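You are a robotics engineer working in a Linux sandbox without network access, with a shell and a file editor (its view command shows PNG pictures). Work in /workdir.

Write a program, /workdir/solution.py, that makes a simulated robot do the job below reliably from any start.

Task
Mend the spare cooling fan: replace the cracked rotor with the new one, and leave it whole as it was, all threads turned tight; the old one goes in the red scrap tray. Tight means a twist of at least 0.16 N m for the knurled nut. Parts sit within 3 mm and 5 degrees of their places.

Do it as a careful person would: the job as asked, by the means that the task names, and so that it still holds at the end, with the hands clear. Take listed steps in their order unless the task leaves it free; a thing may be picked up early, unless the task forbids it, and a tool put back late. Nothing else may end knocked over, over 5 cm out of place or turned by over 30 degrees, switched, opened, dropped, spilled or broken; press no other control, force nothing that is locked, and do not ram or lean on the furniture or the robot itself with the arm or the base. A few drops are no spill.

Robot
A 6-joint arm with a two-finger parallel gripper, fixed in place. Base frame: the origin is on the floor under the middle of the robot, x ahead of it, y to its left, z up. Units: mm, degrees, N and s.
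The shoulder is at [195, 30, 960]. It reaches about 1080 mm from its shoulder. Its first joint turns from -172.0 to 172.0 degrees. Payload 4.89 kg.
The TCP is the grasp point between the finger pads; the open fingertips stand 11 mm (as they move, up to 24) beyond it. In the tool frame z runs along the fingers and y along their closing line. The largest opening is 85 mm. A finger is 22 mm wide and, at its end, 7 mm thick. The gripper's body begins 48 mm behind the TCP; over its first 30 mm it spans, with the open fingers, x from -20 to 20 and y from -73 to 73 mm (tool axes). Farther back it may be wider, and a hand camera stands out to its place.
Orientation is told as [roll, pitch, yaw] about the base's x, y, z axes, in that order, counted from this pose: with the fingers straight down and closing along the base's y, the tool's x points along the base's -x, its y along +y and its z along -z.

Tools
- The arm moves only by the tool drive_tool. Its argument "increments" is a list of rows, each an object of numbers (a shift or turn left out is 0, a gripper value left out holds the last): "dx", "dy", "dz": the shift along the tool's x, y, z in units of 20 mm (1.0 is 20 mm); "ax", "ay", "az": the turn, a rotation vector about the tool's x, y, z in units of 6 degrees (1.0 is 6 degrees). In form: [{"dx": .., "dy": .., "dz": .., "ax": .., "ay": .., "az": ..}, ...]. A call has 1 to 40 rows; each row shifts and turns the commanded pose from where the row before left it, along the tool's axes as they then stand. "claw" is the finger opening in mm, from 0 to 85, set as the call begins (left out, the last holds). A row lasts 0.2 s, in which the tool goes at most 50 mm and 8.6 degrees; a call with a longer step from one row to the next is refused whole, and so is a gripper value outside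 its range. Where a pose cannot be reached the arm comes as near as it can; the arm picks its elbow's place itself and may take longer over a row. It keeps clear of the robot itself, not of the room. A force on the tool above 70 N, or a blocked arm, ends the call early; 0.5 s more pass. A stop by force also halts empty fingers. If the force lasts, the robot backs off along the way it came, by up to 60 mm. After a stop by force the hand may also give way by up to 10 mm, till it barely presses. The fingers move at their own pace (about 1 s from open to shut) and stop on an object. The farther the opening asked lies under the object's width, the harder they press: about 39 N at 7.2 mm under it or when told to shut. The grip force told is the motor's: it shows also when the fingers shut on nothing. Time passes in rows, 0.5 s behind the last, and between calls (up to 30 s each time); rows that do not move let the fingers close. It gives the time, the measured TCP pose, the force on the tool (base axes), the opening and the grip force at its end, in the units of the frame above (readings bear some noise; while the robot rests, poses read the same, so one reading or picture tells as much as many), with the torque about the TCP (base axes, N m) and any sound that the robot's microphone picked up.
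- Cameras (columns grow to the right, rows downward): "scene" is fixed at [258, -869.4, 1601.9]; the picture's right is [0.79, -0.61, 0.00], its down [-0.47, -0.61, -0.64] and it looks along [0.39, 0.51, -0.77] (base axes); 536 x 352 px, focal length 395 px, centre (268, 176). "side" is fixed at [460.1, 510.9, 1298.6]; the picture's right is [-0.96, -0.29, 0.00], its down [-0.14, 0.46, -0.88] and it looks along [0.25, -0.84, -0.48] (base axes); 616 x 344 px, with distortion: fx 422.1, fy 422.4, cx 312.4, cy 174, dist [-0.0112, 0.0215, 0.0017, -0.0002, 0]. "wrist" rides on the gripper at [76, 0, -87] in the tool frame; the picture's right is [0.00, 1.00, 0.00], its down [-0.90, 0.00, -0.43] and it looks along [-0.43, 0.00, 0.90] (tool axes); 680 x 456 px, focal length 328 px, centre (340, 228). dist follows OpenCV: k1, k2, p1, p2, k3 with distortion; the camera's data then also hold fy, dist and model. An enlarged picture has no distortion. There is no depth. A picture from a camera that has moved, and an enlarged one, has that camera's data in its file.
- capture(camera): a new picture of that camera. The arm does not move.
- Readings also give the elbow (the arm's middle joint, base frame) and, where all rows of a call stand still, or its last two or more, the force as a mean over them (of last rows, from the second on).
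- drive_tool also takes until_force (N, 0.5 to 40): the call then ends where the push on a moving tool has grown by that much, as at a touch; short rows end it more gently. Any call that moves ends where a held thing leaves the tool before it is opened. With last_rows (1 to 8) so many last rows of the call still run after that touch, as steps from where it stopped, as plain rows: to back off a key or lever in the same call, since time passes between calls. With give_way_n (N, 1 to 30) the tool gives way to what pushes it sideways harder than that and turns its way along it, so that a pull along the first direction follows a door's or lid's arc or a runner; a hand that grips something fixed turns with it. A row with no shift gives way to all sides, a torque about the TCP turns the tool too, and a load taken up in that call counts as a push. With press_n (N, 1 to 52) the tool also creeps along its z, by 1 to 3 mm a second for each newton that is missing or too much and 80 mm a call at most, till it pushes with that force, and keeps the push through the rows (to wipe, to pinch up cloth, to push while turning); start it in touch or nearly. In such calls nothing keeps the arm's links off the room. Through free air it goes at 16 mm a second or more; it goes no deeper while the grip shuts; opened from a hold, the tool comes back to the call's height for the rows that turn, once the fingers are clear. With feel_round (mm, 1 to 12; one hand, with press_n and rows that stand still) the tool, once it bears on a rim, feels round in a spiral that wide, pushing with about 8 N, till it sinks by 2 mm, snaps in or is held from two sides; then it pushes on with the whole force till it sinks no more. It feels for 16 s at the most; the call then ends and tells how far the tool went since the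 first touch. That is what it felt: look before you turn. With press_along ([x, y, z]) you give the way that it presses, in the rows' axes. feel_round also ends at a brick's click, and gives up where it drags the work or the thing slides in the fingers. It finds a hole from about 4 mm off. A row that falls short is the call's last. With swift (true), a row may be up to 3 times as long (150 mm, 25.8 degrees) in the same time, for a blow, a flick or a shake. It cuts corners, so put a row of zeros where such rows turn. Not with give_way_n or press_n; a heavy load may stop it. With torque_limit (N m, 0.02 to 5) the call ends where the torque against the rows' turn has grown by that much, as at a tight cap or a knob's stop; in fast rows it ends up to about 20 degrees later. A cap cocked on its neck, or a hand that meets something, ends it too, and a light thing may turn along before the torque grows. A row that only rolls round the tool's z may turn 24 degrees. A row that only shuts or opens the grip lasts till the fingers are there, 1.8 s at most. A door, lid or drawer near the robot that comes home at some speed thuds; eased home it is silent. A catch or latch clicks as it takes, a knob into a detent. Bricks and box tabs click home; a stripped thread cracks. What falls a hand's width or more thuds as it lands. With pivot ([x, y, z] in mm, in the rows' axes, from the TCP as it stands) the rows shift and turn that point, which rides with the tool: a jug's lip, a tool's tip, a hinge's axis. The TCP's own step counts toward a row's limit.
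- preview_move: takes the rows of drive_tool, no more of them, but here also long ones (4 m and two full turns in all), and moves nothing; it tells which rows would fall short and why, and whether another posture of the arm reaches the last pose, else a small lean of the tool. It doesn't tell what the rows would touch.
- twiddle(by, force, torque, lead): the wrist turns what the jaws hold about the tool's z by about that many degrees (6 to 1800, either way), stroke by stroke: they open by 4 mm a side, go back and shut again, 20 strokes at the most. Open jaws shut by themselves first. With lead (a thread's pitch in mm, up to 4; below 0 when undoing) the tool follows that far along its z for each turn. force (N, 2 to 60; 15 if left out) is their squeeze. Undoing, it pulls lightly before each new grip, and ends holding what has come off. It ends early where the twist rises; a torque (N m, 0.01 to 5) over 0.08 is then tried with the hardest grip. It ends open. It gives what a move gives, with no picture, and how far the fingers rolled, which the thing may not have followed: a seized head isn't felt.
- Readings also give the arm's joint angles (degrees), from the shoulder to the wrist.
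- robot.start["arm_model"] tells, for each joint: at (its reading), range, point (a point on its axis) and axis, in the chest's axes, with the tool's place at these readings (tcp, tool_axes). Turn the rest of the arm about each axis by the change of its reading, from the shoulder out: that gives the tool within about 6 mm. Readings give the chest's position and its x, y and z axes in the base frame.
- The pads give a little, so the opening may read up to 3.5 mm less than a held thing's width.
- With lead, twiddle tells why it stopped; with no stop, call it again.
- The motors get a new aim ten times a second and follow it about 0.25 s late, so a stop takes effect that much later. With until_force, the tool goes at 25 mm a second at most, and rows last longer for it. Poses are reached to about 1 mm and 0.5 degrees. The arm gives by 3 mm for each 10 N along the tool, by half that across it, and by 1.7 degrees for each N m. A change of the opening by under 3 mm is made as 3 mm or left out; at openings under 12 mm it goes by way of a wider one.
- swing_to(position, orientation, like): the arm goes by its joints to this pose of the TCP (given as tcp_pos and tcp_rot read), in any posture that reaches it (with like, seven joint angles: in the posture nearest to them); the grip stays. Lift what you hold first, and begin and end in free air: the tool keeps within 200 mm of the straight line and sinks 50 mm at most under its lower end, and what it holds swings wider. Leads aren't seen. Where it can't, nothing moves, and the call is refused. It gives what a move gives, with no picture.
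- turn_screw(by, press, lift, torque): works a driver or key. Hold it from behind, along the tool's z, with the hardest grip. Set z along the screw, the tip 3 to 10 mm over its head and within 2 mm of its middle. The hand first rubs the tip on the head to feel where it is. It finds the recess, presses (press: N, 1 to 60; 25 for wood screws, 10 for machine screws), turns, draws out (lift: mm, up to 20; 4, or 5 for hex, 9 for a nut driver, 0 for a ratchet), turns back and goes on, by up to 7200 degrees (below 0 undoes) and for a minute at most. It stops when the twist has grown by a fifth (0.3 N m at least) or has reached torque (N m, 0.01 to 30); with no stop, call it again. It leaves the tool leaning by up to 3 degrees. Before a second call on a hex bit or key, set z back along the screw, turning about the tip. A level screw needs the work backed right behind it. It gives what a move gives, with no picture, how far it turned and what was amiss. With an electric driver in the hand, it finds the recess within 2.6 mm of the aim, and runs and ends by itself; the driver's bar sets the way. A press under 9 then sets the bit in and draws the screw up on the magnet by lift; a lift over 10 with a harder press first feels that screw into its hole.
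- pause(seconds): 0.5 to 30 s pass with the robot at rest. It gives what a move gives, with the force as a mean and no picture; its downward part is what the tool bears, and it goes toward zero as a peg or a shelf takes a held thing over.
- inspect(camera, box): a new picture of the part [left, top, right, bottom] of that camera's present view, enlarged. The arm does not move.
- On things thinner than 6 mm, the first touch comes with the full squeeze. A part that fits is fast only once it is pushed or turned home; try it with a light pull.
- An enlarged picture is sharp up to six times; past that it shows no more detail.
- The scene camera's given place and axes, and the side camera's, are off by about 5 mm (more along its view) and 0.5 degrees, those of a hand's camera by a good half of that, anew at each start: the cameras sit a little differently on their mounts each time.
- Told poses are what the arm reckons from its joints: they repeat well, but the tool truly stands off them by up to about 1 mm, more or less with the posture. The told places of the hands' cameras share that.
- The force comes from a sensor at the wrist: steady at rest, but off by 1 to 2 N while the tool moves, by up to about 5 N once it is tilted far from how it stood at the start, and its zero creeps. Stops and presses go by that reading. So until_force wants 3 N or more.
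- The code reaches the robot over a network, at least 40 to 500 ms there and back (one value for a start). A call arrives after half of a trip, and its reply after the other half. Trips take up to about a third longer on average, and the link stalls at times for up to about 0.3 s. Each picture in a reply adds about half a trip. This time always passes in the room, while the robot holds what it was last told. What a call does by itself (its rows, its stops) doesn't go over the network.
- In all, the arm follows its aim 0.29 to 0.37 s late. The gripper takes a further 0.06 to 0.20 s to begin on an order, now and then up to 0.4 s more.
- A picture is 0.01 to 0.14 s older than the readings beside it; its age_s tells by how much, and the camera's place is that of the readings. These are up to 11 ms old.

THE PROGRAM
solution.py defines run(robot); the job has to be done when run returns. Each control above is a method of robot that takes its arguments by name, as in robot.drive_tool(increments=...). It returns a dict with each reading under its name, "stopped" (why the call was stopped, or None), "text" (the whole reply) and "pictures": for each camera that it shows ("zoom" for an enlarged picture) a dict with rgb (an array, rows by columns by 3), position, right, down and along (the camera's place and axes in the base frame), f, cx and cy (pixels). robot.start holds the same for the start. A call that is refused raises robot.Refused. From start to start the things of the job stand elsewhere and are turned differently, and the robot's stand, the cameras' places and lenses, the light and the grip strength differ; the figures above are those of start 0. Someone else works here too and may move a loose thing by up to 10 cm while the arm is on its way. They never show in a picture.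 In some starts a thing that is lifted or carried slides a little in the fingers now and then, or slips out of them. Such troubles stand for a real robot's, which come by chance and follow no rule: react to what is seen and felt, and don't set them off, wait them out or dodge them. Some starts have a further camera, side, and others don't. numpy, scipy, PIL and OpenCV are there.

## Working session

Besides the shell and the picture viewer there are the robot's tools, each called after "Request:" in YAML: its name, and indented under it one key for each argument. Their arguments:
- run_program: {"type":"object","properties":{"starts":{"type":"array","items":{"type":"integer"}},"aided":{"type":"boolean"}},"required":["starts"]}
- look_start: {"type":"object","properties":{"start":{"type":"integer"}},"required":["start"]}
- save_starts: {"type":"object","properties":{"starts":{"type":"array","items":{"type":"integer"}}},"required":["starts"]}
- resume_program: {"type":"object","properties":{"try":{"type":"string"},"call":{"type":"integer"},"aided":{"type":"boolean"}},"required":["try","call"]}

Start 0 reads:
t: 0.0
tcp_pos: [309.7, -506.9, 1040.0]
tcp_rot: [0.0, 0.1, -0.1]
force: [0.0, 0.0, 0.0]
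moment: [0.0, 0.0, 0.0]
grip_width: 85.3
grip_force: 0.0
joint angles: [-77.4, 9.4, 0.0, 95.0, 104.3, 90.1, -77.3]
elbow: [82.0, -66.1, 1379.0]
chest position: [0.1, -0.1, 960.1]
chest axes: [[1.0, 0.0, 0.0], [0.0, 1.0, 0.0], [0.0, 0.0, 1.0]]
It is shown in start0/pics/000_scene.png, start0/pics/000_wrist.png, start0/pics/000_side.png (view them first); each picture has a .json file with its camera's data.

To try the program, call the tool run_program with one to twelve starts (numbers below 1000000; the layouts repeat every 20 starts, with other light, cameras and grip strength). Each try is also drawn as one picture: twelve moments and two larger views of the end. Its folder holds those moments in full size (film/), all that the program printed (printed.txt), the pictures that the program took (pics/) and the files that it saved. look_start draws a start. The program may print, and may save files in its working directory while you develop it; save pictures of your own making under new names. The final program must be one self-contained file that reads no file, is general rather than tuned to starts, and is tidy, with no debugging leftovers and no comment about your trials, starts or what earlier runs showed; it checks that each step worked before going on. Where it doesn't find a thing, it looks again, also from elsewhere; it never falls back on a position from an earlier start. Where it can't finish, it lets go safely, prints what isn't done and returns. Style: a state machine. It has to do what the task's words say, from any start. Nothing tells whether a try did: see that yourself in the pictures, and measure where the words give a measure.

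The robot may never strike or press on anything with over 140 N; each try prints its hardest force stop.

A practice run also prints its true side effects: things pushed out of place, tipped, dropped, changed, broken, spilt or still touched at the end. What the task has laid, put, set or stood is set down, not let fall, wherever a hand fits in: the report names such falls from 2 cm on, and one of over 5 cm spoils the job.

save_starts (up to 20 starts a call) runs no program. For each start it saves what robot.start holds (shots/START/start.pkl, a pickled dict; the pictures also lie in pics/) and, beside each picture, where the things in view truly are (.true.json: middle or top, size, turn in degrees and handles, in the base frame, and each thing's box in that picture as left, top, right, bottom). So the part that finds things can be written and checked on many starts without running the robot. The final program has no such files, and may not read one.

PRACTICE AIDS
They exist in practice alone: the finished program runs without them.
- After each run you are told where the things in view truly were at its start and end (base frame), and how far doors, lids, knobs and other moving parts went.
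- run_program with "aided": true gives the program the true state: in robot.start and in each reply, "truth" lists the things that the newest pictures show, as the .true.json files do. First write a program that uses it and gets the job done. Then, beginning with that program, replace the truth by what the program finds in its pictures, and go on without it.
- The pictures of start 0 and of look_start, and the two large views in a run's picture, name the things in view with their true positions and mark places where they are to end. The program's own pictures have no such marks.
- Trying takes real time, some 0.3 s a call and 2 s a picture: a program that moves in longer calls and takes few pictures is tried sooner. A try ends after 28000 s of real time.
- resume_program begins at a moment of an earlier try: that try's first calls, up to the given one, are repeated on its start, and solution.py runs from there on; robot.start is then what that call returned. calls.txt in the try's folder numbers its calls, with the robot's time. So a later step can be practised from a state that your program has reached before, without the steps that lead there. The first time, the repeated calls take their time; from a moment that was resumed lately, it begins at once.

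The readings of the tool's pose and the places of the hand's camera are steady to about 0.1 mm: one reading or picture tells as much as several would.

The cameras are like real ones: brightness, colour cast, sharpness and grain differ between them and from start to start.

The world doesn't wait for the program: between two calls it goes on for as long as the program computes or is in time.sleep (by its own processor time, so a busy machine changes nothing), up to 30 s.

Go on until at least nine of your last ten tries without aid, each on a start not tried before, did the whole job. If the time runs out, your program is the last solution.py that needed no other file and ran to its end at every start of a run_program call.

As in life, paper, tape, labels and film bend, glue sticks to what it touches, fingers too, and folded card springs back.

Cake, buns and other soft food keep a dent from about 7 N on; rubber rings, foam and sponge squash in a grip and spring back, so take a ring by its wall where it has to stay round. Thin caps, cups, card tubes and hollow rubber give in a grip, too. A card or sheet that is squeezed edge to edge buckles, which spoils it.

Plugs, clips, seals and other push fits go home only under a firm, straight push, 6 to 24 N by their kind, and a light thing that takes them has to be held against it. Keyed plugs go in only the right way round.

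```bash
cd /workdir; ls -laR . | head -50; for f in start0/pics/*.json; do echo $f; cat $f; echo; done; nproc; free -g; python3 -V
```

```text
.:
total 16
drwxr-xr-x  4 agent agent 4096 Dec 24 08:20 .
drwxr-xr-x 22 root  root  4096 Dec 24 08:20 ..
drwxr-xr-x  2 agent agent 4096 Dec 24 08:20 pics
drwxr-xr-x  3 agent agent 4096 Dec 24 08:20 start0

./pics:
total 8
drwxr-xr-x 2 agent agent 4096 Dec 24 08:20 .
drwxr-xr-x 4 agent agent 4096 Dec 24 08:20 ..

./start0:
total 12
drwxr-xr-x 3 agent agent 4096 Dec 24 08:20 .
drwxr-xr-x 4 agent agent 4096 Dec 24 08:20 ..
drwxr-xr-x 2 agent agent 4096 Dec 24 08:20 pics

./start0/pics:
total 948
drwxr-xr-x 2 agent agent   4096 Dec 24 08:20 .
drwxr-xr-x 3 agent agent   4096 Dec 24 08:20 ..
-rw-r--r-- 1 agent agent    195 Jan  1  1970 000_scene.json
-rw-r--r-- 1 agent agent 301484 Jan  1  1970 000_scene.png
-rw-r--r-- 1 agent agent    274 Jan  1  1970 000_side.json
-rw-r--r-- 1 agent agent 288910 Jan  1  1970 000_side.png
-rw-r--r-- 1 agent agent    196 Jan  1  1970 000_wrist.json
-rw-r--r-- 1 agent agent 353623 Jan  1  1970 000_wrist.png
start0/pics/000_scene.json
{"position": [258.0, -869.4, 1601.9], "right": [0.7898, -0.6134, 0.0], "down": [-0.4711, -0.6066, -0.6404], "along": [0.3928, 0.5058, -0.768], "f": 395.3, "cx": 268.0, "cy": 176.0, "age_s": 0.04}
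start0/pics/000_side.json
{"position": [460.1, 510.9, 1298.6], "right": [-0.9576, -0.288, 0.0], "down": [-0.1389, 0.4619, -0.876], "along": [0.2523, -0.8389, -0.4824], "f": 422.1, "cx": 312.4, "cy": 174.0, "fy": 422.4, "dist": [-0.0112, 0.0215, 0.0017, -0.0002, 0], "model": "radial", "age_s": 0.056}
start0/pics/000_wrist.json
{"position": [233.2, -506.8, 1127.0], "right": [0.0026, 1.0, -0.0002], "down": [0.9033, -0.0023, 0.4291], "along": [0.4291, -0.0013, -0.9033], "f": 328.1, "cx": 340.0, "cy": 228.0, "age_s": 0.049}
2
               total        used        free      shared  buff/cache   available
Mem:               3           0           3           0           0           3
Swap:              0           0           0
Python 3.13.15
```

View /workdir/start0/pics/000_scene.png

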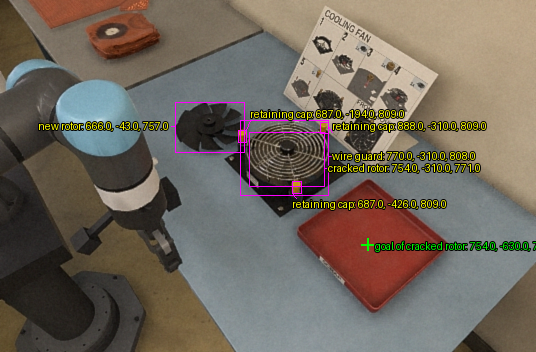

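View /workdir/start0/pics/000_wrist.png

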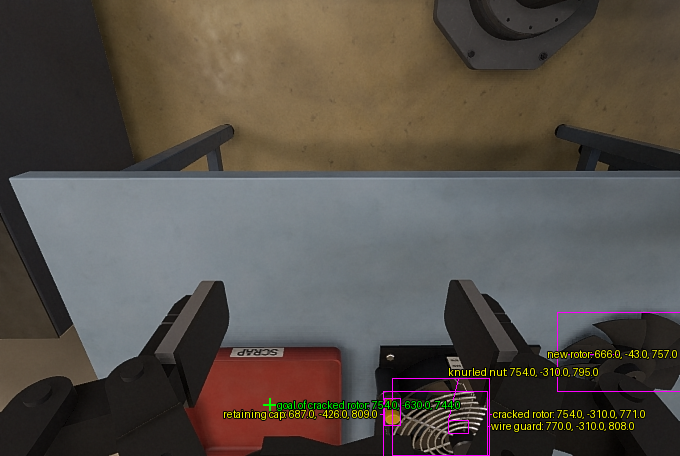

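View /workdir/start0/pics/000_side.png

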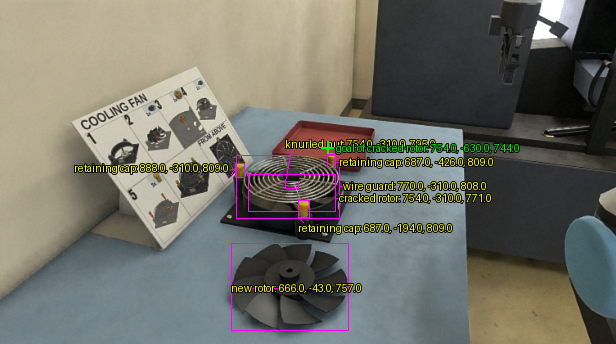

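Request:
save_starts:
  starts: [0,1,2,3,4,5,6,7,8,9,10,11,12,13,14,15,16,17,18,19]

```text
shots/0: start.pkl, pics/000_scene.true.json, pics/000_wrist.true.json, pics/000_side.true.json
shots/1: start.pkl, pics/000_scene.true.json, pics/000_wrist.true.json, pics/000_side.true.json
shots/2: start.pkl, pics/000_scene.true.json, pics/000_wrist.true.json, pics/000_side.true.json
shots/3: start.pkl, pics/000_scene.true.json, pics/000_wrist.true.json, pics/000_side.true.json
shots/4: start.pkl, pics/000_scene.true.json, pics/000_wrist.true.json, pics/000_side.true.json
shots/5: start.pkl, pics/000_scene.true.json, pics/000_wrist.true.json, pics/000_side.true.json
shots/6: start.pkl, pics/000_scene.true.json, pics/000_wrist.true.json, pics/000_side.true.json
shots/7: start.pkl, pics/000_scene.true.json, pics/000_wrist.true.json, pics/000_side.true.json
shots/8: start.pkl, pics/000_scene.true.json, pics/000_wrist.true.json, pics/000_side.true.json
shots/9: start.pkl, pics/000_scene.true.json, pics/000_wrist.true.json, pics/000_side.true.json
shots/10: start.pkl, pics/000_scene.true.json, pics/000_wrist.true.json, pics/000_side.true.json
shots/11: start.pkl, pics/000_scene.true.json, pics/000_wrist.true.json, pics/000_side.true.json
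shots/12: start.pkl, pics/000_scene.true.json, pics/000_wrist.true.json, pics/000_side.true.json
shots/13: start.pkl, pics/000_scene.true.json, pics/000_wrist.true.json, pics/000_side.true.json
shots/14: start.pkl, pics/000_scene.true.json, pics/000_wrist.true.json, pics/000_side.true.json
shots/15: start.pkl, pics/000_scene.true.json, pics/000_wrist.true.json, pics/000_side.true.json
shots/16: start.pkl, pics/000_scene.true.json, pics/000_wrist.true.json, pics/000_side.true.json
shots/17: start.pkl, pics/000_scene.true.json, pics/000_wrist.true.json, pics/000_side.true.json
shots/18: start.pkl, pics/000_scene.true.json, pics/000_wrist.true.json, pics/000_side.true.json
shots/19: start.pkl, pics/000_scene.true.json, pics/000_wrist.true.json, pics/000_side.true.json
```

```bash
cd /workdir; ls -R shots/0 pics; cat shots/0/pics/000_scene.true.json; echo; cat shots/0/pics/000_side.true.json; python3 -c "
import pickle
d=pickle.load(open('shots/0/start.pkl','rb'))
for k,v in d.items():
    if k=='pictures':
        for c,p in v.items(): print(c,{a:(b.shape if a=='rgb' else b) for a,b in p.items()})
    else: print(k,v)
"; pip list 2>/dev/null
```

```text
pics:

shots/0:
pics
start.pkl

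shots/0/pics:
000_scene.json
000_scene.png
000_scene.true.json
000_side.json
000_side.png
000_side.true.json
000_wrist.json
000_wrist.png
000_wrist.true.json
{"time_s": 0.0, "things": [{"name": "new rotor", "centre": [666.0, -43.0, 757.0], "size": [210.0, 212.0, 34.0], "yaw": -70.0, "tilt": 0, "foot_top_z": [740.0, 774.0], "handles": [[666.0, -43.0, 767.0]], "box": [175, 102, 244, 152]}, {"name": "wire guard", "centre": [770.0, -310.0, 808.0], "size": [250.0, 256.0, 37.0], "yaw": -90.0, "tilt": 0, "foot_top_z": [790.0, 827.0], "handles": [[754.0, -310.0, 820.0]], "box": [240, 120, 328, 195]}, {"name": "knurled nut", "centre": [754.0, -310.0, 795.0], "size": [30.0, 30.0, 14.0], "yaw": -90.0, "tilt": 0, "foot_top_z": [788.0, 802.0]}, {"name": "retaining cap", "centre": [888.0, -310.0, 809.0], "size": [22.0, 22.0, 29.0], "yaw": -90.0, "tilt": 0, "foot_top_z": [794.0, 823.0], "box": [320, 122, 328, 133]}, {"name": "retaining cap", "centre": [687.0, -194.0, 809.0], "size": [22.0, 22.0, 29.0], "yaw": -90.0, "tilt": 0, "foot_top_z": [794.0, 823.0], "box": [238, 130, 246, 142]}, {"name": "retaining cap", "centre": [687.0, -426.0, 809.0], "size": [22.0, 22.0, 29.0], "yaw": -90.0, "tilt": 0, "foot_top_z": [794.0, 823.0], "box": [292, 181, 301, 193]}, {"name": "cracked rotor", "centre": [754.0, -310.0, 771.0], "size": [210.0, 212.0, 34.0], "yaw": -90.0, "tilt": 0, "foot_top_z": [754.0, 788.0], "handles": [[754.0, -310.0, 781.0]], "box": [249, 132, 324, 186]}, {"name": "red scrap tray", "top": [754.0, -630.0, 744.0], "size": [252.0, 252.0], "yaw": -90.0}]}
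{"time_s": 0.0, "things": [{"name": "new rotor", "centre": [666.0, -43.0, 757.0], "size": [210.0, 212.0, 34.0], "yaw": -70.0, "tilt": 0, "foot_top_z": [740.0, 774.0], "handles": [[666.0, -43.0, 767.0]], "box": [231, 243, 348, 330]}, {"name": "wire guard", "centre": [770.0, -310.0, 808.0], "size": [250.0, 256.0, 37.0], "yaw": -90.0, "tilt": 0, "foot_top_z": [790.0, 827.0], "handles": [[754.0, -310.0, 820.0]], "box": [236, 155, 339, 218]}, {"name": "knurled nut", "centre": [754.0, -310.0, 795.0], "size": [30.0, 30.0, 14.0], "yaw": -90.0, "tilt": 0, "foot_top_z": [788.0, 802.0], "box": [285, 181, 298, 188]}, {"name": "retaining cap", "centre": [888.0, -310.0, 809.0], "size": [22.0, 22.0, 29.0], "yaw": -90.0, "tilt": 0, "foot_top_z": [794.0, 823.0], "box": [235, 163, 244, 177]}, {"name": "retaining cap", "centre": [687.0, -194.0, 809.0], "size": [22.0, 22.0, 29.0], "yaw": -90.0, "tilt": 0, "foot_top_z": [794.0, 823.0], "box": [298, 200, 309, 217]}, {"name": "retaining cap", "centre": [687.0, -426.0, 809.0], "size": [22.0, 22.0, 29.0], "yaw": -90.0, "tilt": 0, "foot_top_z": [794.0, 823.0], "box": [327, 154, 335, 167]}, {"name": "cracked rotor", "centre": [754.0, -310.0, 771.0], "size": [210.0, 212.0, 34.0], "yaw": -90.0, "tilt": 0, "foot_top_z": [754.0, 788.0], "handles": [[754.0, -310.0, 781.0]], "box": [248, 174, 335, 211]}, {"name": "red scrap tray", "top": [754.0, -630.0, 744.0], "size": [252.0, 252.0], "yaw": -90.0}]}stopped None
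text t: 0.0
tcp_pos: [309.7, -506.9, 1040.0]
tcp_rot: [0.0, 0.1, -0.1]
force: [0.0, 0.0, 0.0]
moment: [0.0, 0.0, 0.0]
grip_width: 85.3
grip_force: 0.0
joint angles: [-77.4, 9.4, 0.0, 95.0, 104.3, 90.1, -77.3]
elbow: [82.0, -66.1, 1379.0]
chest position: [0.1, -0.1, 960.1]
chest axes: [[1.0, 0.0, 0.0], [0.0, 1.0, 0.0], [0.0, 0.0, 1.0]]
t 0.0
tcp_pos [309.7, -506.9, 1040.0]
tcp_rot [0.0, 0.1, -0.1]
force [0.0, 0.0, 0.0]
moment [0.0, 0.0, 0.0]
grip_width 85.3
grip_force 0.0
joint angles [-77.4, 9.4, 0.0, 95.0, 104.3, 90.1, -77.3]
elbow [82.0, -66.1, 1379.0]
chest position [0.1, -0.1, 960.1]
chest axes [[1.0, 0.0, 0.0], [0.0, 1.0, 0.0], [0.0, 0.0, 1.0]]
scene {'position': array([ 258. , -869.4, 1601.9]), 'right': array([ 0.7898, -0.6134,  0.    ]), 'down': array([-0.4711, -0.6066, -0.6404]), 'along': array([ 0.3928,  0.5058, -0.768 ]), 'f': 395.3, 'cx': 268.0, 'cy': 176.0, 'age_s': 0.04, 'rgb': (352, 536, 3)}
wrist {'position': array([ 233.2, -506.8, 1127. ]), 'right': array([ 2.6e-03,  1.0e+00, -2.0e-04]), 'down': array([ 0.9033, -0.0023,  0.4291]), 'along': array([ 0.4291, -0.0013, -0.9033]), 'f': 328.1, 'cx': 340.0, 'cy': 228.0, 'age_s': 0.049, 'rgb': (456, 680, 3)}
side {'position': array([ 460.1,  510.9, 1298.6]), 'right': array([-0.9576, -0.288 ,  0.    ]), 'down': array([-0.1389,  0.4619, -0.876 ]), 'along': array([ 0.2523, -0.8389, -0.4824]), 'f': 422.1, 'cx': 312.4, 'cy': 174.0, 'fy': 422.4, 'dist': array([-0.0112,  0.0215,  0.0017, -0.0002,  0.    ]), 'model': 'radial', 'age_s': 0.056, 'rgb': (344, 616, 3)}
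arm_model {'at': [-77.42, 9.39, 0.0, 94.95, 104.34, 90.11, -77.33], 'range': [[-170.0, 170.0], [-95.0, 112.0], [0.0, 0.0], [2.0, 164.0], [-66.0, 273.0], [-170.0, 170.0], [-175.0, 175.0]], 'point': [[60.0, 0.0, 0.0], [194.7, 30.1, 0.0], [194.7, 30.1, 0.0], [81.9, -66.1, 419.3], [164.6, -436.8, 322.2], [288.6, -409.1, 322.2], [310.2, -506.8, 222.2]], 'axis': [[0.0, 0.0, 1.0], [0.976, 0.2178, 0.0], [0.0, 0.0, 0.0], [0.976, 0.2178, 0.0], [-0.976, -0.2178, 0.0], [-0.2178, 0.976, -0.0001], [-0.0018, -0.0005, -1.0]], 'slides': [False, False, False, False, False, False, False], 'tcp': [309.9, -506.9, 80.2], 'tool_axes': [[-1.0, 0.0015, 0.0018], [0.0015, 1.0, -0.0005], [-0.0018, -0.0005, -1.0]]}
```

```bash
cd /workdir; python3 -c "
import pickle,json,glob
import numpy as np
for s in range(20):
    d=pickle.load(open(f'shots/{s}/start.pkl','rb'))
    print('==',s,d['tcp_pos'],d['tcp_rot'],d['joint angles'],d['chest position'],d['chest axes'][0], list(d['pictures']))
    for c,p in d['pictures'].items(): print('   cam',c,p['position'],p['along'],p['f'],p['rgb'].shape, p.get('dist'))
    seen={}
    for f in glob.glob(f'shots/{s}/pics/*.true.json'):
        for t in json.load(open(f))['things']:
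            seen[(t['name'],tuple(t.get('centre',t.get('top'))))]=t
    for k in sorted(seen):
        t=seen[k]; print('  ',k,t['size'],t['yaw'],t.get('foot_top_z'),t.get('handles'))
"; python3 -c "import cv2,scipy,numpy,PIL;print(cv2.__version__,scipy.__version__,numpy.__version__,PIL.__version__)"
```

```text
== 0 [309.7, -506.9, 1040.0] [0.0, 0.1, -0.1] [-77.4, 9.4, 0.0, 95.0, 104.3, 90.1, -77.3] [0.1, -0.1, 960.1] [1.0, 0.0, 0.0] ['scene', 'wrist', 'side']
   cam scene [ 258.  -869.4 1601.9] [ 0.3928  0.5058 -0.768 ] 395.3 (352, 536, 3) None
   cam wrist [ 233.2 -506.8 1127. ] [ 0.4291 -0.0013 -0.9033] 328.1 (456, 680, 3) None
   cam side [ 460.1  510.9 1298.6] [ 0.2523 -0.8389 -0.4824] 422.1 (344, 616, 3) [-0.0112  0.0215  0.0017 -0.0002  0.    ]
   ('cracked rotor', (754.0, -310.0, 771.0)) [210.0, 212.0, 34.0] -90.0 [754.0, 788.0] [[754.0, -310.0, 781.0]]
   ('knurled nut', (754.0, -310.0, 795.0)) [30.0, 30.0, 14.0] -90.0 [788.0, 802.0] None
   ('new rotor', (666.0, -43.0, 757.0)) [210.0, 212.0, 34.0] -70.0 [740.0, 774.0] [[666.0, -43.0, 767.0]]
   ('red scrap tray', (754.0, -630.0, 744.0)) [252.0, 252.0] -90.0 None None
   ('retaining cap', (687.0, -426.0, 809.0)) [22.0, 22.0, 29.0] -90.0 [794.0, 823.0] None
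   ('retaining cap', (687.0, -194.0, 809.0)) [22.0, 22.0, 29.0] -90.0 [794.0, 823.0] None
   ('retaining cap', (888.0, -310.0, 809.0)) [22.0, 22.0, 29.0] -90.0 [794.0, 823.0] None
   ('wire guard', (770.0, -310.0, 808.0)) [250.0, 256.0, 37.0] -90.0 [790.0, 827.0] [[754.0, -310.0, 820.0]]
== 1 [560.0, 25.2, 1047.7] [0.0, 0.0, 0.0] [-12.6, 0.3, 0.0, 103.8, 104.1, 90.0, -12.6] [0.1, -0.2, 960.0] [1.0, 0.0, 0.0] ['scene', 'wrist', 'side']
   cam scene [  313.6 -1300.1  1717.8] [ 0.1842  0.7029 -0.6871] 483.6 (352, 536, 3) None
   cam wrist [ 483.7   25.7 1134.2] [ 4.306e-01  2.000e-04 -9.026e-01] 328.1 (456, 680, 3) None
   cam side [  397.9 -1214.7  1085. ] [ 0.2095  0.9351 -0.2859] 386.0 (344, 616, 3) [-0.0112  0.0215  0.0017 -0.0002  0.    ]
   ('cracked rotor', (654.0, -310.0, 771.0)) [210.0, 212.0, 34.0] -90.0 [754.0, 788.0] [[654.0, -310.0, 781.0]]
   ('knurled nut', (654.0, -310.0, 795.0)) [30.0, 30.0, 14.0] -90.0 [788.0, 802.0] None
   ('new rotor', (562.0, 48.0, 757.0)) [210.0, 212.0, 34.0] -117.0 [740.0, 774.0] [[562.0, 48.0, 767.0]]
   ('red scrap tray', (654.0, -630.0, 744.0)) [252.0, 252.0] -90.0 None None
   ('retaining cap', (587.0, -426.0, 809.0)) [22.0, 22.0, 29.0] -90.0 [794.0, 823.0] None
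   ('retaining cap', (587.0, -194.0, 809.0)) [22.0, 22.0, 29.0] -90.0 [794.0, 823.0] None
   ('retaining cap', (788.0, -310.0, 809.0)) [22.0, 22.0, 29.0] -90.0 [794.0, 823.0] None
   ('wire guard', (670.0, -310.0, 808.0)) [250.0, 256.0, 37.0] -90.0 [790.0, 827.0] [[654.0, -310.0, 820.0]]
== 2 [366.2, -427.6, 1046.9] [-0.1, 0.0, -0.1] [-69.2, 3.8, 0.0, 100.3, 104.2, 90.0, -69.1] [0.1, -0.0, 960.1] [1.0, 0.0, 0.0] ['scene', 'wrist', 'side']
   cam scene [  -43.4 -1296.   1611.9] [ 0.4154  0.6838 -0.5999] 483.6 (352, 536, 3) None
   cam wrist [ 290.1 -427.2 1133.5] [ 0.4304 -0.0022 -0.9026] 328.1 (456, 680, 3) None
   cam side [  308.8 -1262.9  1071.3] [ 0.2746  0.9243 -0.2652] 395.8 (344, 616, 3) [-0.0112  0.0215  0.0017 -0.0002  0.    ]
   ('cracked rotor', (604.0, -360.0, 771.0)) [210.0, 212.0, 34.0] -90.0 [754.0, 788.0] [[604.0, -360.0, 781.0]]
   ('knurled nut', (604.0, -360.0, 795.0)) [30.0, 30.0, 14.0] -90.0 [788.0, 802.0] None
   ('new rotor', (516.0, -62.0, 757.0)) [210.0, 212.0, 34.0] -132.0 [740.0, 774.0] [[516.0, -62.0, 767.0]]
   ('red scrap tray', (604.0, -680.0, 744.0)) [252.0, 252.0] -90.0 None None
   ('retaining cap', (537.0, -476.0, 809.0)) [22.0, 22.0, 29.0] -90.0 [794.0, 823.0] None
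   ('retaining cap', (537.0, -244.0, 809.0)) [22.0, 22.0, 29.0] -90.0 [794.0, 823.0] None
   ('retaining cap', (738.0, -360.0, 809.0)) [22.0, 22.0, 29.0] -90.0 [794.0, 823.0] None
   ('wire guard', (620.0, -360.0, 808.0)) [250.0, 256.0, 37.0] -90.0 [790.0, 827.0] [[604.0, -360.0, 820.0]]
== 3 [602.8, -17.7, 1112.2] [0.0, 0.0, 0.0] [-16.2, 4.8, 0.0, 89.5, 94.3, 90.0, -16.2] [0.0, -0.0, 959.9] [1.0, 0.0, 0.0] ['scene', 'wrist', 'side']
   cam scene [ 193.2 -800.3 1554.5] [ 0.3099  0.6    -0.7375] 349.2 (352, 536, 3) None
   cam wrist [ 526.2  -17.3 1198.6] [ 4.304e-01  6.000e-04 -9.026e-01] 328.1 (456, 680, 3) None
   cam side [  21.3  977.5 1338.5] [ 0.4407 -0.8237 -0.3567] 458.8 (344, 616, 3) [-0.0112  0.0215  0.0017 -0.0002  0.    ]
   ('cracked rotor', (604.0, -160.0, 771.0)) [210.0, 212.0, 34.0] -90.0 [754.0, 788.0] [[604.0, -160.0, 781.0]]
   ('leaflet', (877.0, -136.0, 873.0)) [420.0, 193.0, 265.0] -88.0 [740.0, 1005.0] None
   ('new rotor', (569.0, 149.0, 757.0)) [210.0, 212.0, 34.0] -148.0 [740.0, 774.0] [[569.0, 149.0, 767.0]]
   ('red scrap tray', (604.0, -480.0, 744.0)) [252.0, 252.0] -90.0 None None
   ('retaining cap', (537.0, -276.0, 809.0)) [22.0, 22.0, 29.0] -90.0 [794.0, 823.0] None
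   ('retaining cap', (537.0, -44.0, 809.0)) [22.0, 22.0, 29.0] -90.0 [794.0, 823.0] None
   ('retaining cap', (738.0, -160.0, 809.0)) [22.0, 22.0, 29.0] -90.0 [794.0, 823.0] None
   ('wire guard', (620.0, -160.0, 808.0)) [250.0, 256.0, 37.0] -90.0 [790.0, 827.0] [[604.0, -160.0, 820.0]]
== 4 [422.1, -358.8, 1012.8] [-0.1, 0.0, 0.0] [-60.0, 2.9, 0.0, 106.4, 109.4, 90.0, -60.0] [-0.1, 0.2, 960.1] [1.0, 0.0, 0.0] ['scene', 'wrist', 'side']
   cam scene [ 262.5  284.3 1683.6] [ 0.4509 -0.437  -0.7783] 457.5 (352, 536, 3) None
   cam wrist [ 345.3 -358.8 1099.3] [ 4.317e-01 -6.000e-04 -9.020e-01] 328.1 (456, 680, 3) None
   cam side [  40.  -947.8 1280.2] [ 0.5953  0.6635 -0.4531] 414.2 (344, 616, 3) [-0.0112  0.0215  0.0017 -0.0002  0.    ]
   ('cracked rotor', (704.0, -260.0, 771.0)) [210.0, 212.0, 34.0] -90.0 [754.0, 788.0] [[704.0, -260.0, 781.0]]
   ('knurled nut', (704.0, -260.0, 795.0)) [30.0, 30.0, 14.0] -90.0 [788.0, 802.0] None
   ('new rotor', (728.0, 83.0, 757.0)) [210.0, 212.0, 34.0] -154.0 [740.0, 774.0] [[728.0, 83.0, 767.0]]
   ('red scrap tray', (704.0, -580.0, 744.0)) [252.0, 252.0] -90.0 None None
   ('red scrap tray', (704.0, -580.0, 755.0)) [260.0, 260.0, 30.0] -90.0 [740.0, 770.0] None
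   ('retaining cap', (637.0, -376.0, 809.0)) [22.0, 22.0, 29.0] -90.0 [794.0, 823.0] None
   ('retaining cap', (637.0, -144.0, 809.0)) [22.0, 22.0, 29.0] -90.0 [794.0, 823.0] None
   ('retaining cap', (838.0, -260.0, 809.0)) [22.0, 22.0, 29.0] -90.0 [794.0, 823.0] None
   ('wire guard', (720.0, -260.0, 808.0)) [250.0, 256.0, 37.0] -90.0 [790.0, 827.0] [[704.0, -260.0, 820.0]]
== 5 [299.5, -547.3, 1009.3] [-0.2, 0.0, 0.0] [-79.3, 14.7, 0.0, 93.1, 108.0, 90.0, -79.3] [0.2, -0.1, 959.8] [1.0, 0.0, 0.0] ['scene', 'wrist', 'side']
   cam scene [ 320.1 -947.2 1533.3] [ 0.3381  0.5896 -0.7335] 368.4 (352, 536, 3) None
   cam wrist [ 222.6 -547.1 1095.8] [ 0.432  -0.0037 -0.9018] 328.1 (456, 680, 3) None
   cam side [ 238.6  776.4 1379.9] [ 0.3362 -0.8454 -0.415 ] 458.8 (344, 616, 3) [-0.0112  0.0215  0.0017 -0.0002  0.    ]
   ('cracked rotor', (754.0, -310.0, 771.0)) [210.0, 212.0, 34.0] -90.0 [754.0, 788.0] [[754.0, -310.0, 781.0]]
   ('new rotor', (582.0, -30.0, 757.0)) [210.0, 212.0, 34.0] 85.0 [740.0, 774.0] [[582.0, -30.0, 767.0]]
   ('red scrap tray', (754.0, -630.0, 744.0)) [252.0, 252.0] -90.0 None None
   ('retaining cap', (687.0, -426.0, 809.0)) [22.0, 22.0, 29.0] -90.0 [794.0, 823.0] None
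   ('retaining cap', (687.0, -194.0, 809.0)) [22.0, 22.0, 29.0] -90.0 [794.0, 823.0] None
   ('retaining cap', (888.0, -310.0, 809.0)) [22.0, 22.0, 29.0] -90.0 [794.0, 823.0] None
   ('wire guard', (770.0, -310.0, 808.0)) [250.0, 256.0, 37.0] -90.0 [790.0, 827.0] [[754.0, -310.0, 820.0]]
== 6 [348.5, -401.8, 1066.0] [0.1, 0.0, -0.2] [-70.0, -1.0, 0.0, 102.3, 101.2, 90.0, -69.8] [-0.0, -0.1, 960.0] [1.0, 0.0, 0.0] ['scene', 'wrist', 'side']
   cam scene [ 205.8  392.2 1624. ] [ 0.4449 -0.4871 -0.7516] 407.2 (352, 536, 3) None
   cam wrist [ 272.2 -402.3 1152.7] [ 0.4306  0.0012 -0.9025] 328.1 (456, 680, 3) None
   cam side [  145.8 -1040.4  1099. ] [ 0.4425  0.8507 -0.2838] 413.9 (344, 616, 3) [-0.0112  0.0215  0.0017 -0.0002  0.    ]
   ('cracked rotor', (654.0, -210.0, 771.0)) [210.0, 212.0, 34.0] -90.0 [754.0, 788.0] [[654.0, -210.0, 781.0]]
   ('knurled nut', (654.0, -210.0, 795.0)) [30.0, 30.0, 14.0] -90.0 [788.0, 802.0] None
   ('new rotor', (604.0, 138.0, 757.0)) [210.0, 212.0, 34.0] 138.0 [740.0, 774.0] [[604.0, 138.0, 767.0]]
   ('red scrap tray', (654.0, -530.0, 744.0)) [252.0, 252.0] -90.0 None None
   ('retaining cap', (587.0, -326.0, 809.0)) [22.0, 22.0, 29.0] -90.0 [794.0, 823.0] None
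   ('retaining cap', (587.0, -94.0, 809.0)) [22.0, 22.0, 29.0] -90.0 [794.0, 823.0] None
   ('retaining cap', (788.0, -210.0, 809.0)) [22.0, 22.0, 29.0] -90.0 [794.0, 823.0] None
   ('wire guard', (670.0, -210.0, 808.0)) [250.0, 256.0, 37.0] -90.0 [790.0, 827.0] [[654.0, -210.0, 820.0]]
== 7 [445.0, -181.1, 1112.4] [-0.1, 0.0, -0.1] [-43.5, -11.9, 0.0, 105.1, 93.2, 90.0, -43.4] [-0.0, -0.2, 960.0] [1.0, -0.0004, 0.0] ['scene', 'wrist', 'side']
   cam scene [ 371.1 -976.4 1489.8] [ 0.187   0.7012 -0.688 ] 344.9 (352, 536, 3) None
   cam wrist [ 368.7 -180.5 1198.8] [ 4.299e-01 -6.000e-04 -9.029e-01] 328.1 (456, 680, 3) None
   cam side [ 155.2 1012.5 1195.7] [ 0.3546 -0.9045 -0.2369] 458.8 (344, 616, 3) [-0.0112  0.0215  0.0017 -0.0002  0.    ]
   ('cracked rotor', (604.0, -210.0, 771.0)) [210.0, 212.0, 34.0] -90.0 [754.0, 788.0] [[604.0, -210.0, 781.0]]
   ('knurled nut', (604.0, -210.0, 795.0)) [30.0, 30.0, 14.0] -90.0 [788.0, 802.0] None
   ('new rotor', (597.0, 83.0, 757.0)) [210.0, 212.0, 34.0] 48.0 [740.0, 774.0] [[598.0, 84.0, 767.0]]
   ('red scrap tray', (604.0, -530.0, 744.0)) [252.0, 252.0] -90.0 None None
   ('retaining cap', (537.0, -326.0, 809.0)) [22.0, 22.0, 29.0] -90.0 [794.0, 823.0] None
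   ('retaining cap', (537.0, -94.0, 809.0)) [22.0, 22.0, 29.0] -90.0 [794.0, 823.0] None
   ('retaining cap', (738.0, -210.0, 809.0)) [22.0, 22.0, 29.0] -90.0 [794.0, 823.0] None
   ('wire guard', (620.0, -210.0, 808.0)) [250.0, 256.0, 37.0] -90.0 [790.0, 827.0] [[604.0, -210.0, 820.0]]
== 8 [631.7, 10.0, 1044.4] [-0.1, -0.1, -0.1] [-12.5, 10.1, 0.0, 93.5, 103.7, 90.0, -12.5] [-0.2, 0.1, 959.9] [1.0, 0.0, 0.0] ['scene', 'wrist', 'side']
   cam scene [ 111.1 -870.7 1475.7] [ 0.4298  0.6179 -0.6584] 387.0 (352, 536, 3) None
   cam wrist [ 555.5    9.9 1130.7] [ 4.302e-01 -5.000e-04 -9.027e-01] 328.1 (456, 680, 3) None
   cam side [ 257.4  637.  1172.2] [ 0.3255 -0.8771 -0.353 ] 414.9 (344, 616, 3) [-0.0112  0.0215  0.0017 -0.0002  0.    ]
   ('cracked rotor', (704.0, -260.0, 771.0)) [210.0, 212.0, 34.0] -90.0 [754.0, 788.0] [[704.0, -260.0, 781.0]]
   ('knurled nut', (704.0, -260.0, 795.0)) [30.0, 30.0, 14.0] -90.0 [788.0, 802.0] None
   ('new rotor', (512.0, 130.0, 757.0)) [210.0, 212.0, 34.0] 178.0 [740.0, 774.0] [[512.0, 130.0, 767.0]]
   ('red scrap tray', (704.0, -580.0, 744.0)) [252.0, 252.0] -90.0 None None
   ('retaining cap', (637.0, -376.0, 809.0)) [22.0, 22.0, 29.0] -90.0 [794.0, 823.0] None
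   ('retaining cap', (637.0, -144.0, 809.0)) [22.0, 22.0, 29.0] -90.0 [794.0, 823.0] None
   ('retaining cap', (838.0, -260.0, 809.0)) [22.0, 22.0, 29.0] -90.0 [794.0, 823.0] None
   ('wire guard', (720.0, -260.0, 808.0)) [250.0, 256.0, 37.0] -90.0 [790.0, 827.0] [[704.0, -260.0, 820.0]]
== 9 [265.5, -385.7, 1022.6] [0.0, 0.0, 0.0] [-79.8, -7.9, 0.0, 115.1, 107.3, 90.0, -79.8] [-0.1, -0.0, 960.2] [1.0, 0.0, 0.0] ['scene', 'wrist', 'side']
   cam scene [ 388.4  442.6 1448.8] [ 0.1877 -0.7476 -0.637 ] 379.5 (352, 536, 3) None
   cam wrist [ 189.1 -385.4 1109. ] [ 4.314e-01  2.000e-04 -9.022e-01] 328.1 (456, 680, 3) None
   cam side [  279.8 -1196.8  1113.4] [ 0.3162  0.8971 -0.3085] 394.6 (344, 616, 3) [-0.0112  0.0215  0.0017 -0.0002  0.    ]
   ('cracked rotor', (654.0, -310.0, 771.0)) [210.0, 212.0, 34.0] -90.0 [754.0, 788.0] [[654.0, -310.0, 781.0]]
   ('knurled nut', (654.0, -310.0, 795.0)) [30.0, 30.0, 14.0] -90.0 [788.0, 802.0] None
   ('new rotor', (566.0, -6.0, 757.0)) [210.0, 212.0, 34.0] -80.0 [740.0, 774.0] [[567.0, -6.0, 767.0]]
   ('red scrap tray', (654.0, -630.0, 744.0)) [252.0, 252.0] -90.0 None None
   ('retaining cap', (587.0, -426.0, 809.0)) [22.0, 22.0, 29.0] -90.0 [794.0, 823.0] None
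   ('retaining cap', (587.0, -194.0, 809.0)) [22.0, 22.0, 29.0] -90.0 [794.0, 823.0] None
   ('retaining cap', (788.0, -310.0, 809.0)) [22.0, 22.0, 29.0] -90.0 [794.0, 823.0] None
   ('wire guard', (670.0, -310.0, 808.0)) [250.0, 256.0, 37.0] -90.0 [790.0, 827.0] [[654.0, -310.0, 820.0]]
== 10 [602.5, 140.6, 1064.8] [-0.1, 0.0, -0.1] [0.8, 8.0, 0.0, 92.8, 100.9, 90.1, 0.9] [-0.2, -0.1, 960.0] [1.0, -0.0004, 0.0] ['scene', 'wrist', 'side']
   cam scene [-131.4 -938.4 1640.3] [ 0.604   0.5563 -0.5707] 483.6 (352, 536, 3) None
   cam wrist [ 526.3  140.5 1151.6] [ 0.429  -0.0023 -0.9033] 328.1 (456, 680, 3) None
   cam side [-206.3  753.7 1359.5] [ 0.713  -0.6165 -0.3339] 458.8 (344, 616, 3) [-0.0112  0.0215  0.0017 -0.0002  0.    ]
   ('cracked rotor', (754.0, -160.0, 771.0)) [210.0, 212.0, 34.0] -90.0 [754.0, 788.0] [[754.0, -160.0, 781.0]]
   ('knurled nut', (754.0, -160.0, 795.0)) [30.0, 30.0, 14.0] -90.0 [788.0, 802.0] None
   ('new rotor', (871.0, 195.0, 757.0)) [210.0, 212.0, 34.0] 6.0 [740.0, 774.0] [[871.0, 195.0, 767.0]]
   ('red scrap tray', (754.0, -480.0, 744.0)) [252.0, 252.0] -90.0 None None
   ('retaining cap', (687.0, -276.0, 809.0)) [22.0, 22.0, 29.0] -90.0 [794.0, 823.0] None
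   ('retaining cap', (687.0, -44.0, 809.0)) [22.0, 22.0, 29.0] -90.0 [794.0, 823.0] None
   ('retaining cap', (888.0, -160.0, 809.0)) [22.0, 22.0, 29.0] -90.0 [794.0, 823.0] None
   ('wire guard', (770.0, -160.0, 808.0)) [250.0, 256.0, 37.0] -90.0 [790.0, 827.0] [[754.0, -160.0, 820.0]]
== 11 [427.7, -68.1, 1052.1] [0.0, 0.0, 0.0] [-31.5, -18.8, 0.0, 118.8, 100.0, 90.0, -31.5] [0.1, 0.0, 960.0] [1.0, 0.0, 0.0] ['scene', 'wrist', 'side']
   cam scene [  128.2 -1070.5  1950.3] [ 0.303   0.5238 -0.7961] 464.6 (352, 536, 3) None
   cam wrist [ 351.7  -68.2 1138.6] [ 0.4307 -0.0025 -0.9025] 328.1 (456, 680, 3) None
   cam side [  353.8 -1247.1  1121.8] [ 0.2251  0.9224 -0.3138] 398.8 (344, 616, 3) [-0.0112  0.0215  0.0017 -0.0002  0.    ]
   ('cracked rotor', (604.0, -310.0, 771.0)) [210.0, 212.0, 34.0] -90.0 [754.0, 788.0] [[604.0, -310.0, 781.0]]
   ('knurled nut', (604.0, -310.0, 795.0)) [30.0, 30.0, 14.0] -90.0 [788.0, 802.0] None
   ('new rotor', (630.0, 46.0, 757.0)) [210.0, 212.0, 34.0] 61.0 [740.0, 774.0] [[630.0, 46.0, 767.0]]
   ('red scrap tray', (604.0, -630.0, 744.0)) [252.0, 252.0] -90.0 None None
   ('retaining cap', (537.0, -426.0, 809.0)) [22.0, 22.0, 29.0] -90.0 [794.0, 823.0] None
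   ('retaining cap', (537.0, -194.0, 809.0)) [22.0, 22.0, 29.0] -90.0 [794.0, 823.0] None
   ('retaining cap', (738.0, -310.0, 809.0)) [22.0, 22.0, 29.0] -90.0 [794.0, 823.0] None
   ('wire guard', (620.0, -310.0, 808.0)) [250.0, 256.0, 37.0] -90.0 [790.0, 827.0] [[604.0, -310.0, 820.0]]
== 12 [460.4, -414.7, 1113.5] [0.0, 0.0, 0.0] [-59.4, 9.4, 0.0, 84.1, 93.5, 90.0, -59.4] [0.0, 0.0, 960.0] [1.0, 0.0, 0.0] ['scene', 'wrist', 'side']
   cam scene [ 348.5  501.5 1475.6] [ 0.4083 -0.6731 -0.6166] 448.4 (352, 536, 3) None
   cam wrist [ 383.7 -414.2 1200.1] [ 0.4302 -0.0013 -0.9027] 328.1 (456, 680, 3) None
   cam side [ 225.5 -991.3 1248.6] [ 0.4609  0.7683 -0.4442] 381.0 (344, 616, 3) [-0.0112  0.0215  0.0017 -0.0002  0.    ]
   ('cracked rotor', (754.0, -210.0, 771.0)) [210.0, 212.0, 34.0] -90.0 [754.0, 788.0] [[754.0, -210.0, 781.0]]
   ('knurled nut', (754.0, -210.0, 795.0)) [30.0, 30.0, 14.0] -90.0 [788.0, 802.0] None
   ('new rotor', (755.0, 89.0, 757.0)) [210.0, 212.0, 34.0] -155.0 [740.0, 774.0] [[755.0, 89.0, 767.0]]
   ('red scrap tray', (754.0, -530.0, 744.0)) [252.0, 252.0] -90.0 None None
   ('retaining cap', (687.0, -326.0, 809.0)) [22.0, 22.0, 29.0] -90.0 [794.0, 823.0] None
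   ('retaining cap', (687.0, -94.0, 809.0)) [22.0, 22.0, 29.0] -90.0 [794.0, 823.0] None
   ('retaining cap', (888.0, -210.0, 809.0)) [22.0, 22.0, 29.0] -90.0 [794.0, 823.0] None
   ('wire guard', (770.0, -210.0, 808.0)) [250.0, 256.0, 37.0] -90.0 [790.0, 827.0] [[754.0, -210.0, 820.0]]
== 13 [427.5, -174.5, 1107.3] [-0.1, 0.0, 0.0] [-44.6, -14.6, 0.0, 107.9, 93.3, 90.0, -44.6] [-0.1, 0.2, 960.1] [1.0, -0.0004, 0.0] ['scene', 'wrist', 'side']
   cam scene [ 188.5 -798.2 1657. ] [ 0.2875  0.448  -0.8465] 381.9 (352, 536, 3) None
   cam wrist [ 351.2 -173.9 1193.7] [ 4.304e-01 -5.000e-04 -9.027e-01] 328.1 (456, 680, 3) None
   cam side [ 123.4  448.1 1301.3] [ 0.4813 -0.736  -0.4761] 429.2 (344, 616, 3) [-0.0112  0.0215  0.0017 -0.0002  0.    ]
   ('cracked rotor', (604.0, -310.0, 771.0)) [210.0, 212.0, 34.0] -90.0 [754.0, 788.0] [[604.0, -310.0, 781.0]]
   ('knurled nut', (604.0, -310.0, 795.0)) [30.0, 30.0, 14.0] -90.0 [788.0, 802.0] None
   ('new rotor', (527.0, -12.0, 757.0)) [210.0, 212.0, 34.0] -146.0 [740.0, 774.0] [[526.0, -12.0, 767.0]]
   ('red scrap tray', (604.0, -630.0, 744.0)) [252.0, 252.0] -90.0 None None
   ('retaining cap', (537.0, -426.0, 809.0)) [22.0, 22.0, 29.0] -90.0 [794.0, 823.0] None
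   ('retaining cap', (537.0, -194.0, 809.0)) [22.0, 22.0, 29.0] -90.0 [794.0, 823.0] None
   ('retaining cap', (738.0, -310.0, 809.0)) [22.0, 22.0, 29.0] -90.0 [794.0, 823.0] None
   ('wire guard', (620.0, -310.0, 808.0)) [250.0, 256.0, 37.0] -90.0 [790.0, 827.0] [[604.0, -310.0, 820.0]]
== 14 [556.2, 68.5, 1055.5] [-0.1, -0.1, -0.1] [-7.6, 0.0, 0.0, 102.9, 103.0, 90.1, -7.6] [-0.0, -0.0, 959.9] [1.0, -0.0004, 0.0] ['scene', 'wrist', 'side']
   cam scene [ 336.9 -933.2 1581.2] [ 0.2328  0.613  -0.755 ] 339.8 (352, 536, 3) None
   cam wrist [ 479.3   69.  1142.2] [ 0.4315 -0.0013 -0.9021] 328.1 (456, 680, 3) None
   cam side [  59.2  542.5 1096.1] [ 0.6304 -0.7436 -0.2229] 458.8 (344, 616, 3) [-0.0112  0.0215  0.0017 -0.0002  0.    ]
   ('cracked rotor', (654.0, -260.0, 771.0)) [210.0, 212.0, 34.0] -90.0 [754.0, 788.0] [[654.0, -260.0, 781.0]]
   ('knurled nut', (654.0, -260.0, 795.0)) [30.0, 30.0, 14.0] -90.0 [788.0, 802.0] None
   ('new rotor', (651.0, 47.0, 757.0)) [210.0, 212.0, 34.0] -42.0 [740.0, 774.0] [[651.0, 47.0, 767.0]]
   ('red scrap tray', (654.0, -580.0, 744.0)) [252.0, 252.0] -90.0 None None
   ('retaining cap', (587.0, -376.0, 809.0)) [22.0, 22.0, 29.0] -90.0 [794.0, 823.0] None
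   ('retaining cap', (587.0, -144.0, 809.0)) [22.0, 22.0, 29.0] -90.0 [794.0, 823.0] None
   ('retaining cap', (788.0, -260.0, 809.0)) [22.0, 22.0, 29.0] -90.0 [794.0, 823.0] None
   ('wire guard', (670.0, -260.0, 808.0)) [250.0, 256.0, 37.0] -90.0 [790.0, 827.0] [[654.0, -260.0, 820.0]]
== 15 [381.7, -456.8, 1012.8] [-0.1, 0.0, -0.1] [-68.7, 9.5, 0.0, 99.0, 108.6, 90.0, -68.7] [-0.1, -0.1, 960.1] [1.0, 0.0, 0.0] ['scene', 'wrist', 'side']
   cam scene [ 350.5  614.3 1408.8] [ 0.2111 -0.7745 -0.5963] 397.1 (352, 536, 3) None
   cam wrist [ 304.7 -456.6 1099.3] [ 0.43   -0.0026 -0.9029] 328.1 (456, 680, 3) None
   cam side [  73.9 -969.9 1068.3] [ 0.4854  0.8375 -0.2509] 424.8 (344, 616, 3) [-0.0112  0.0215  0.0017 -0.0002  0.    ]
   ('cracked rotor', (604.0, -160.0, 771.0)) [210.0, 212.0, 34.0] -90.0 [754.0, 788.0] [[604.0, -160.0, 781.0]]
   ('knurled nut', (604.0, -160.0, 795.0)) [30.0, 30.0, 14.0] -90.0 [788.0, 802.0] None
   ('new rotor', (567.0, 140.0, 757.0)) [210.0, 212.0, 34.0] 76.0 [740.0, 774.0] [[568.0, 140.0, 767.0]]
   ('red scrap tray', (604.0, -480.0, 744.0)) [252.0, 252.0] -90.0 None None
   ('red scrap tray', (604.0, -480.0, 755.0)) [260.0, 260.0, 30.0] -90.0 [740.0, 770.0] None
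   ('retaining cap', (537.0, -276.0, 809.0)) [22.0, 22.0, 29.0] -90.0 [794.0, 823.0] None
   ('retaining cap', (537.0, -44.0, 809.0)) [22.0, 22.0, 29.0] -90.0 [794.0, 823.0] None
   ('retaining cap', (738.0, -160.0, 809.0)) [22.0, 22.0, 29.0] -90.0 [794.0, 823.0] None
   ('wire guard', (620.0, -160.0, 808.0)) [250.0, 256.0, 37.0] -90.0 [790.0, 827.0] [[604.0, -160.0, 820.0]]
== 16 [556.9, 59.0, 1106.3] [-0.1, 0.0, 0.1] [-8.7, -1.1, 0.0, 96.5, 95.4, 90.1, -8.7] [0.0, 0.0, 960.1] [1.0, -0.0004, 0.0] ['scene', 'wrist', 'side']
   cam scene [  62.1 -743.4 1595.2] [ 0.4713  0.4623 -0.7511] 376.8 (352, 536, 3) None
   cam wrist [ 480.4   59.4 1192.8] [ 4.303e-01 -1.000e-04 -9.026e-01] 328.1 (456, 680, 3) None
   cam side [ -47.6  842.4 1117.7] [ 0.5141 -0.8402 -0.1725] 458.8 (344, 616, 3) [-0.0112  0.0215  0.0017 -0.0002  0.    ]
   ('cracked rotor', (604.0, -260.0, 771.0)) [210.0, 212.0, 34.0] -90.0 [754.0, 788.0] [[604.0, -260.0, 781.0]]
   ('knurled nut', (604.0, -260.0, 795.0)) [30.0, 30.0, 14.0] -90.0 [788.0, 802.0] None
   ('new rotor', (609.0, 8.0, 757.0)) [210.0, 212.0, 34.0] -12.0 [740.0, 774.0] [[609.0, 8.0, 767.0]]
   ('red scrap tray', (604.0, -580.0, 744.0)) [252.0, 252.0] -90.0 None None
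   ('retaining cap', (537.0, -376.0, 809.0)) [22.0, 22.0, 29.0] -90.0 [794.0, 823.0] None
   ('retaining cap', (537.0, -144.0, 809.0)) [22.0, 22.0, 29.0] -90.0 [794.0, 823.0] None
   ('retaining cap', (738.0, -260.0, 809.0)) [22.0, 22.0, 29.0] -90.0 [794.0, 823.0] None
   ('wire guard', (620.0, -260.0, 808.0)) [250.0, 256.0, 37.0] -90.0 [790.0, 827.0] [[604.0, -260.0, 820.0]]
== 17 [583.1, 43.6, 1043.6] [0.0, 0.1, 0.0] [-10.0, 3.8, 0.0, 100.7, 104.5, 90.0, -10.1] [0.1, 0.1, 959.8] [1.0, 0.0, 0.0] ['scene', 'wrist', 'side']
   cam scene [ 166.5 -905.7 1518.5] [ 0.3348  0.6196 -0.7099] 346.2 (352, 536, 3) None
   cam wrist [ 507.2   43.6 1130.3] [ 0.4285  0.001  -0.9035] 328.1 (456, 680, 3) None
   cam side [ 135.8  565.4 1323.6] [ 0.45   -0.7407 -0.4988] 409.6 (344, 616, 3) [-0.0112  0.0215  0.0017 -0.0002  0.    ]
   ('cracked rotor', (604.0, -260.0, 771.0)) [210.0, 212.0, 34.0] -90.0 [754.0, 788.0] [[604.0, -260.0, 781.0]]
   ('knurled nut', (604.0, -260.0, 795.0)) [30.0, 30.0, 14.0] -90.0 [788.0, 802.0] None
   ('new rotor', (506.0, 110.0, 757.0)) [210.0, 212.0, 34.0] 153.0 [740.0, 774.0] [[506.0, 110.0, 767.0]]
   ('red scrap tray', (604.0, -580.0, 744.0)) [252.0, 252.0] -90.0 None None
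   ('retaining cap', (537.0, -376.0, 809.0)) [22.0, 22.0, 29.0] -90.0 [794.0, 823.0] None
   ('retaining cap', (537.0, -144.0, 809.0)) [22.0, 22.0, 29.0] -90.0 [794.0, 823.0] None
   ('retaining cap', (738.0, -260.0, 809.0)) [22.0, 22.0, 29.0] -90.0 [794.0, 823.0] None
   ('wire guard', (620.0, -260.0, 808.0)) [250.0, 256.0, 37.0] -90.0 [790.0, 827.0] [[604.0, -260.0, 820.0]]
== 18 [547.9, -306.0, 1077.4] [0.0, 0.0, 0.0] [-45.5, 9.8, 0.0, 88.9, 98.7, 90.0, -45.5] [-0.1, -0.1, 960.1] [1.0, 0.0, 0.0] ['scene', 'wrist', 'side']
   cam scene [ 243.1  820.2 1634.4] [ 0.3425 -0.7402 -0.5786] 483.6 (352, 536, 3) None
   cam wrist [ 471.  -305.9 1163.8] [ 4.305e-01 -1.000e-04 -9.026e-01] 328.1 (456, 680, 3) None
   cam side [ 129.9 -981.6 1209.7] [ 0.528   0.7481 -0.4019] 395.1 (344, 616, 3) [-0.0112  0.0215  0.0017 -0.0002  0.    ]
   ('cracked rotor', (754.0, -260.0, 771.0)) [210.0, 212.0, 34.0] -90.0 [754.0, 788.0] [[754.0, -260.0, 781.0]]
   ('knurled nut', (754.0, -260.0, 795.0)) [30.0, 30.0, 14.0] -90.0 [788.0, 802.0] None
   ('new rotor', (638.0, 120.0, 757.0)) [210.0, 212.0, 34.0] 131.0 [740.0, 774.0] [[638.0, 120.0, 767.0]]
   ('red scrap tray', (754.0, -580.0, 744.0)) [252.0, 252.0] -90.0 None None
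   ('retaining cap', (687.0, -376.0, 809.0)) [22.0, 22.0, 29.0] -90.0 [794.0, 823.0] None
   ('retaining cap', (687.0, -144.0, 809.0)) [22.0, 22.0, 29.0] -90.0 [794.0, 823.0] None
   ('retaining cap', (888.0, -260.0, 809.0)) [22.0, 22.0, 29.0] -90.0 [794.0, 823.0] None
   ('wire guard', (770.0, -260.0, 808.0)) [250.0, 256.0, 37.0] -90.0 [790.0, 827.0] [[754.0, -260.0, 820.0]]
== 19 [386.9, -324.6, 1109.4] [0.0, 0.0, 0.0] [-61.7, -6.8, 0.0, 101.3, 94.5, 90.0, -61.7] [-0.0, 0.1, 960.0] [1.0, 0.0, 0.0] ['scene', 'wrist', 'side']
   cam scene [  60.1 -932.9 1396.5] [ 0.4684  0.6505 -0.5979] 386.4 (352, 536, 3) None
   cam wrist [ 310.7 -324.9 1195.9] [ 0.4295 -0.0018 -0.9031] 328.1 (456, 680, 3) None
   cam side [ 129.4  543.9 1316.7] [ 0.463  -0.733  -0.4984] 405.1 (344, 616, 3) [-0.0112  0.0215  0.0017 -0.0002  0.    ]
   ('cracked rotor', (604.0, -260.0, 771.0)) [210.0, 212.0, 34.0] -90.0 [754.0, 788.0] [[604.0, -260.0, 781.0]]
   ('knurled nut', (604.0, -260.0, 795.0)) [30.0, 30.0, 14.0] -90.0 [788.0, 802.0] None
   ('new rotor', (510.0, 82.0, 757.0)) [210.0, 212.0, 34.0] -139.0 [740.0, 774.0] [[510.0, 81.0, 767.0]]
   ('red scrap tray', (604.0, -580.0, 744.0)) [252.0, 252.0] -90.0 None None
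   ('retaining cap', (537.0, -376.0, 809.0)) [22.0, 22.0, 29.0] -90.0 [794.0, 823.0] None
   ('retaining cap', (537.0, -144.0, 809.0)) [22.0, 22.0, 29.0] -90.0 [794.0, 823.0] None
   ('retaining cap', (738.0, -260.0, 809.0)) [22.0, 22.0, 29.0] -90.0 [794.0, 823.0] None
   ('wire guard', (620.0, -260.0, 808.0)) [250.0, 256.0, 37.0] -90.0 [790.0, 827.0] [[604.0, -260.0, 820.0]]
4.12.0 1.16.1 2.3.5 12.3.0
```

```bash
cd /workdir; mkdir -p v; python3 -c "
from PIL import Image
import pickle
for k in range(2):
  W=Image.new('RGB',(3*640,4*400))
  for i in range(10):
    s=k*10+i
    d=pickle.load(open(f'shots/{s}/start.pkl','rb'))
    W.paste(Image.fromarray(d['pictures']['scene']['rgb']),((i%3)*640,(i//3)*400))
  W.save(f'v/scene{k}.png')
"
```

```text
(no output)
```

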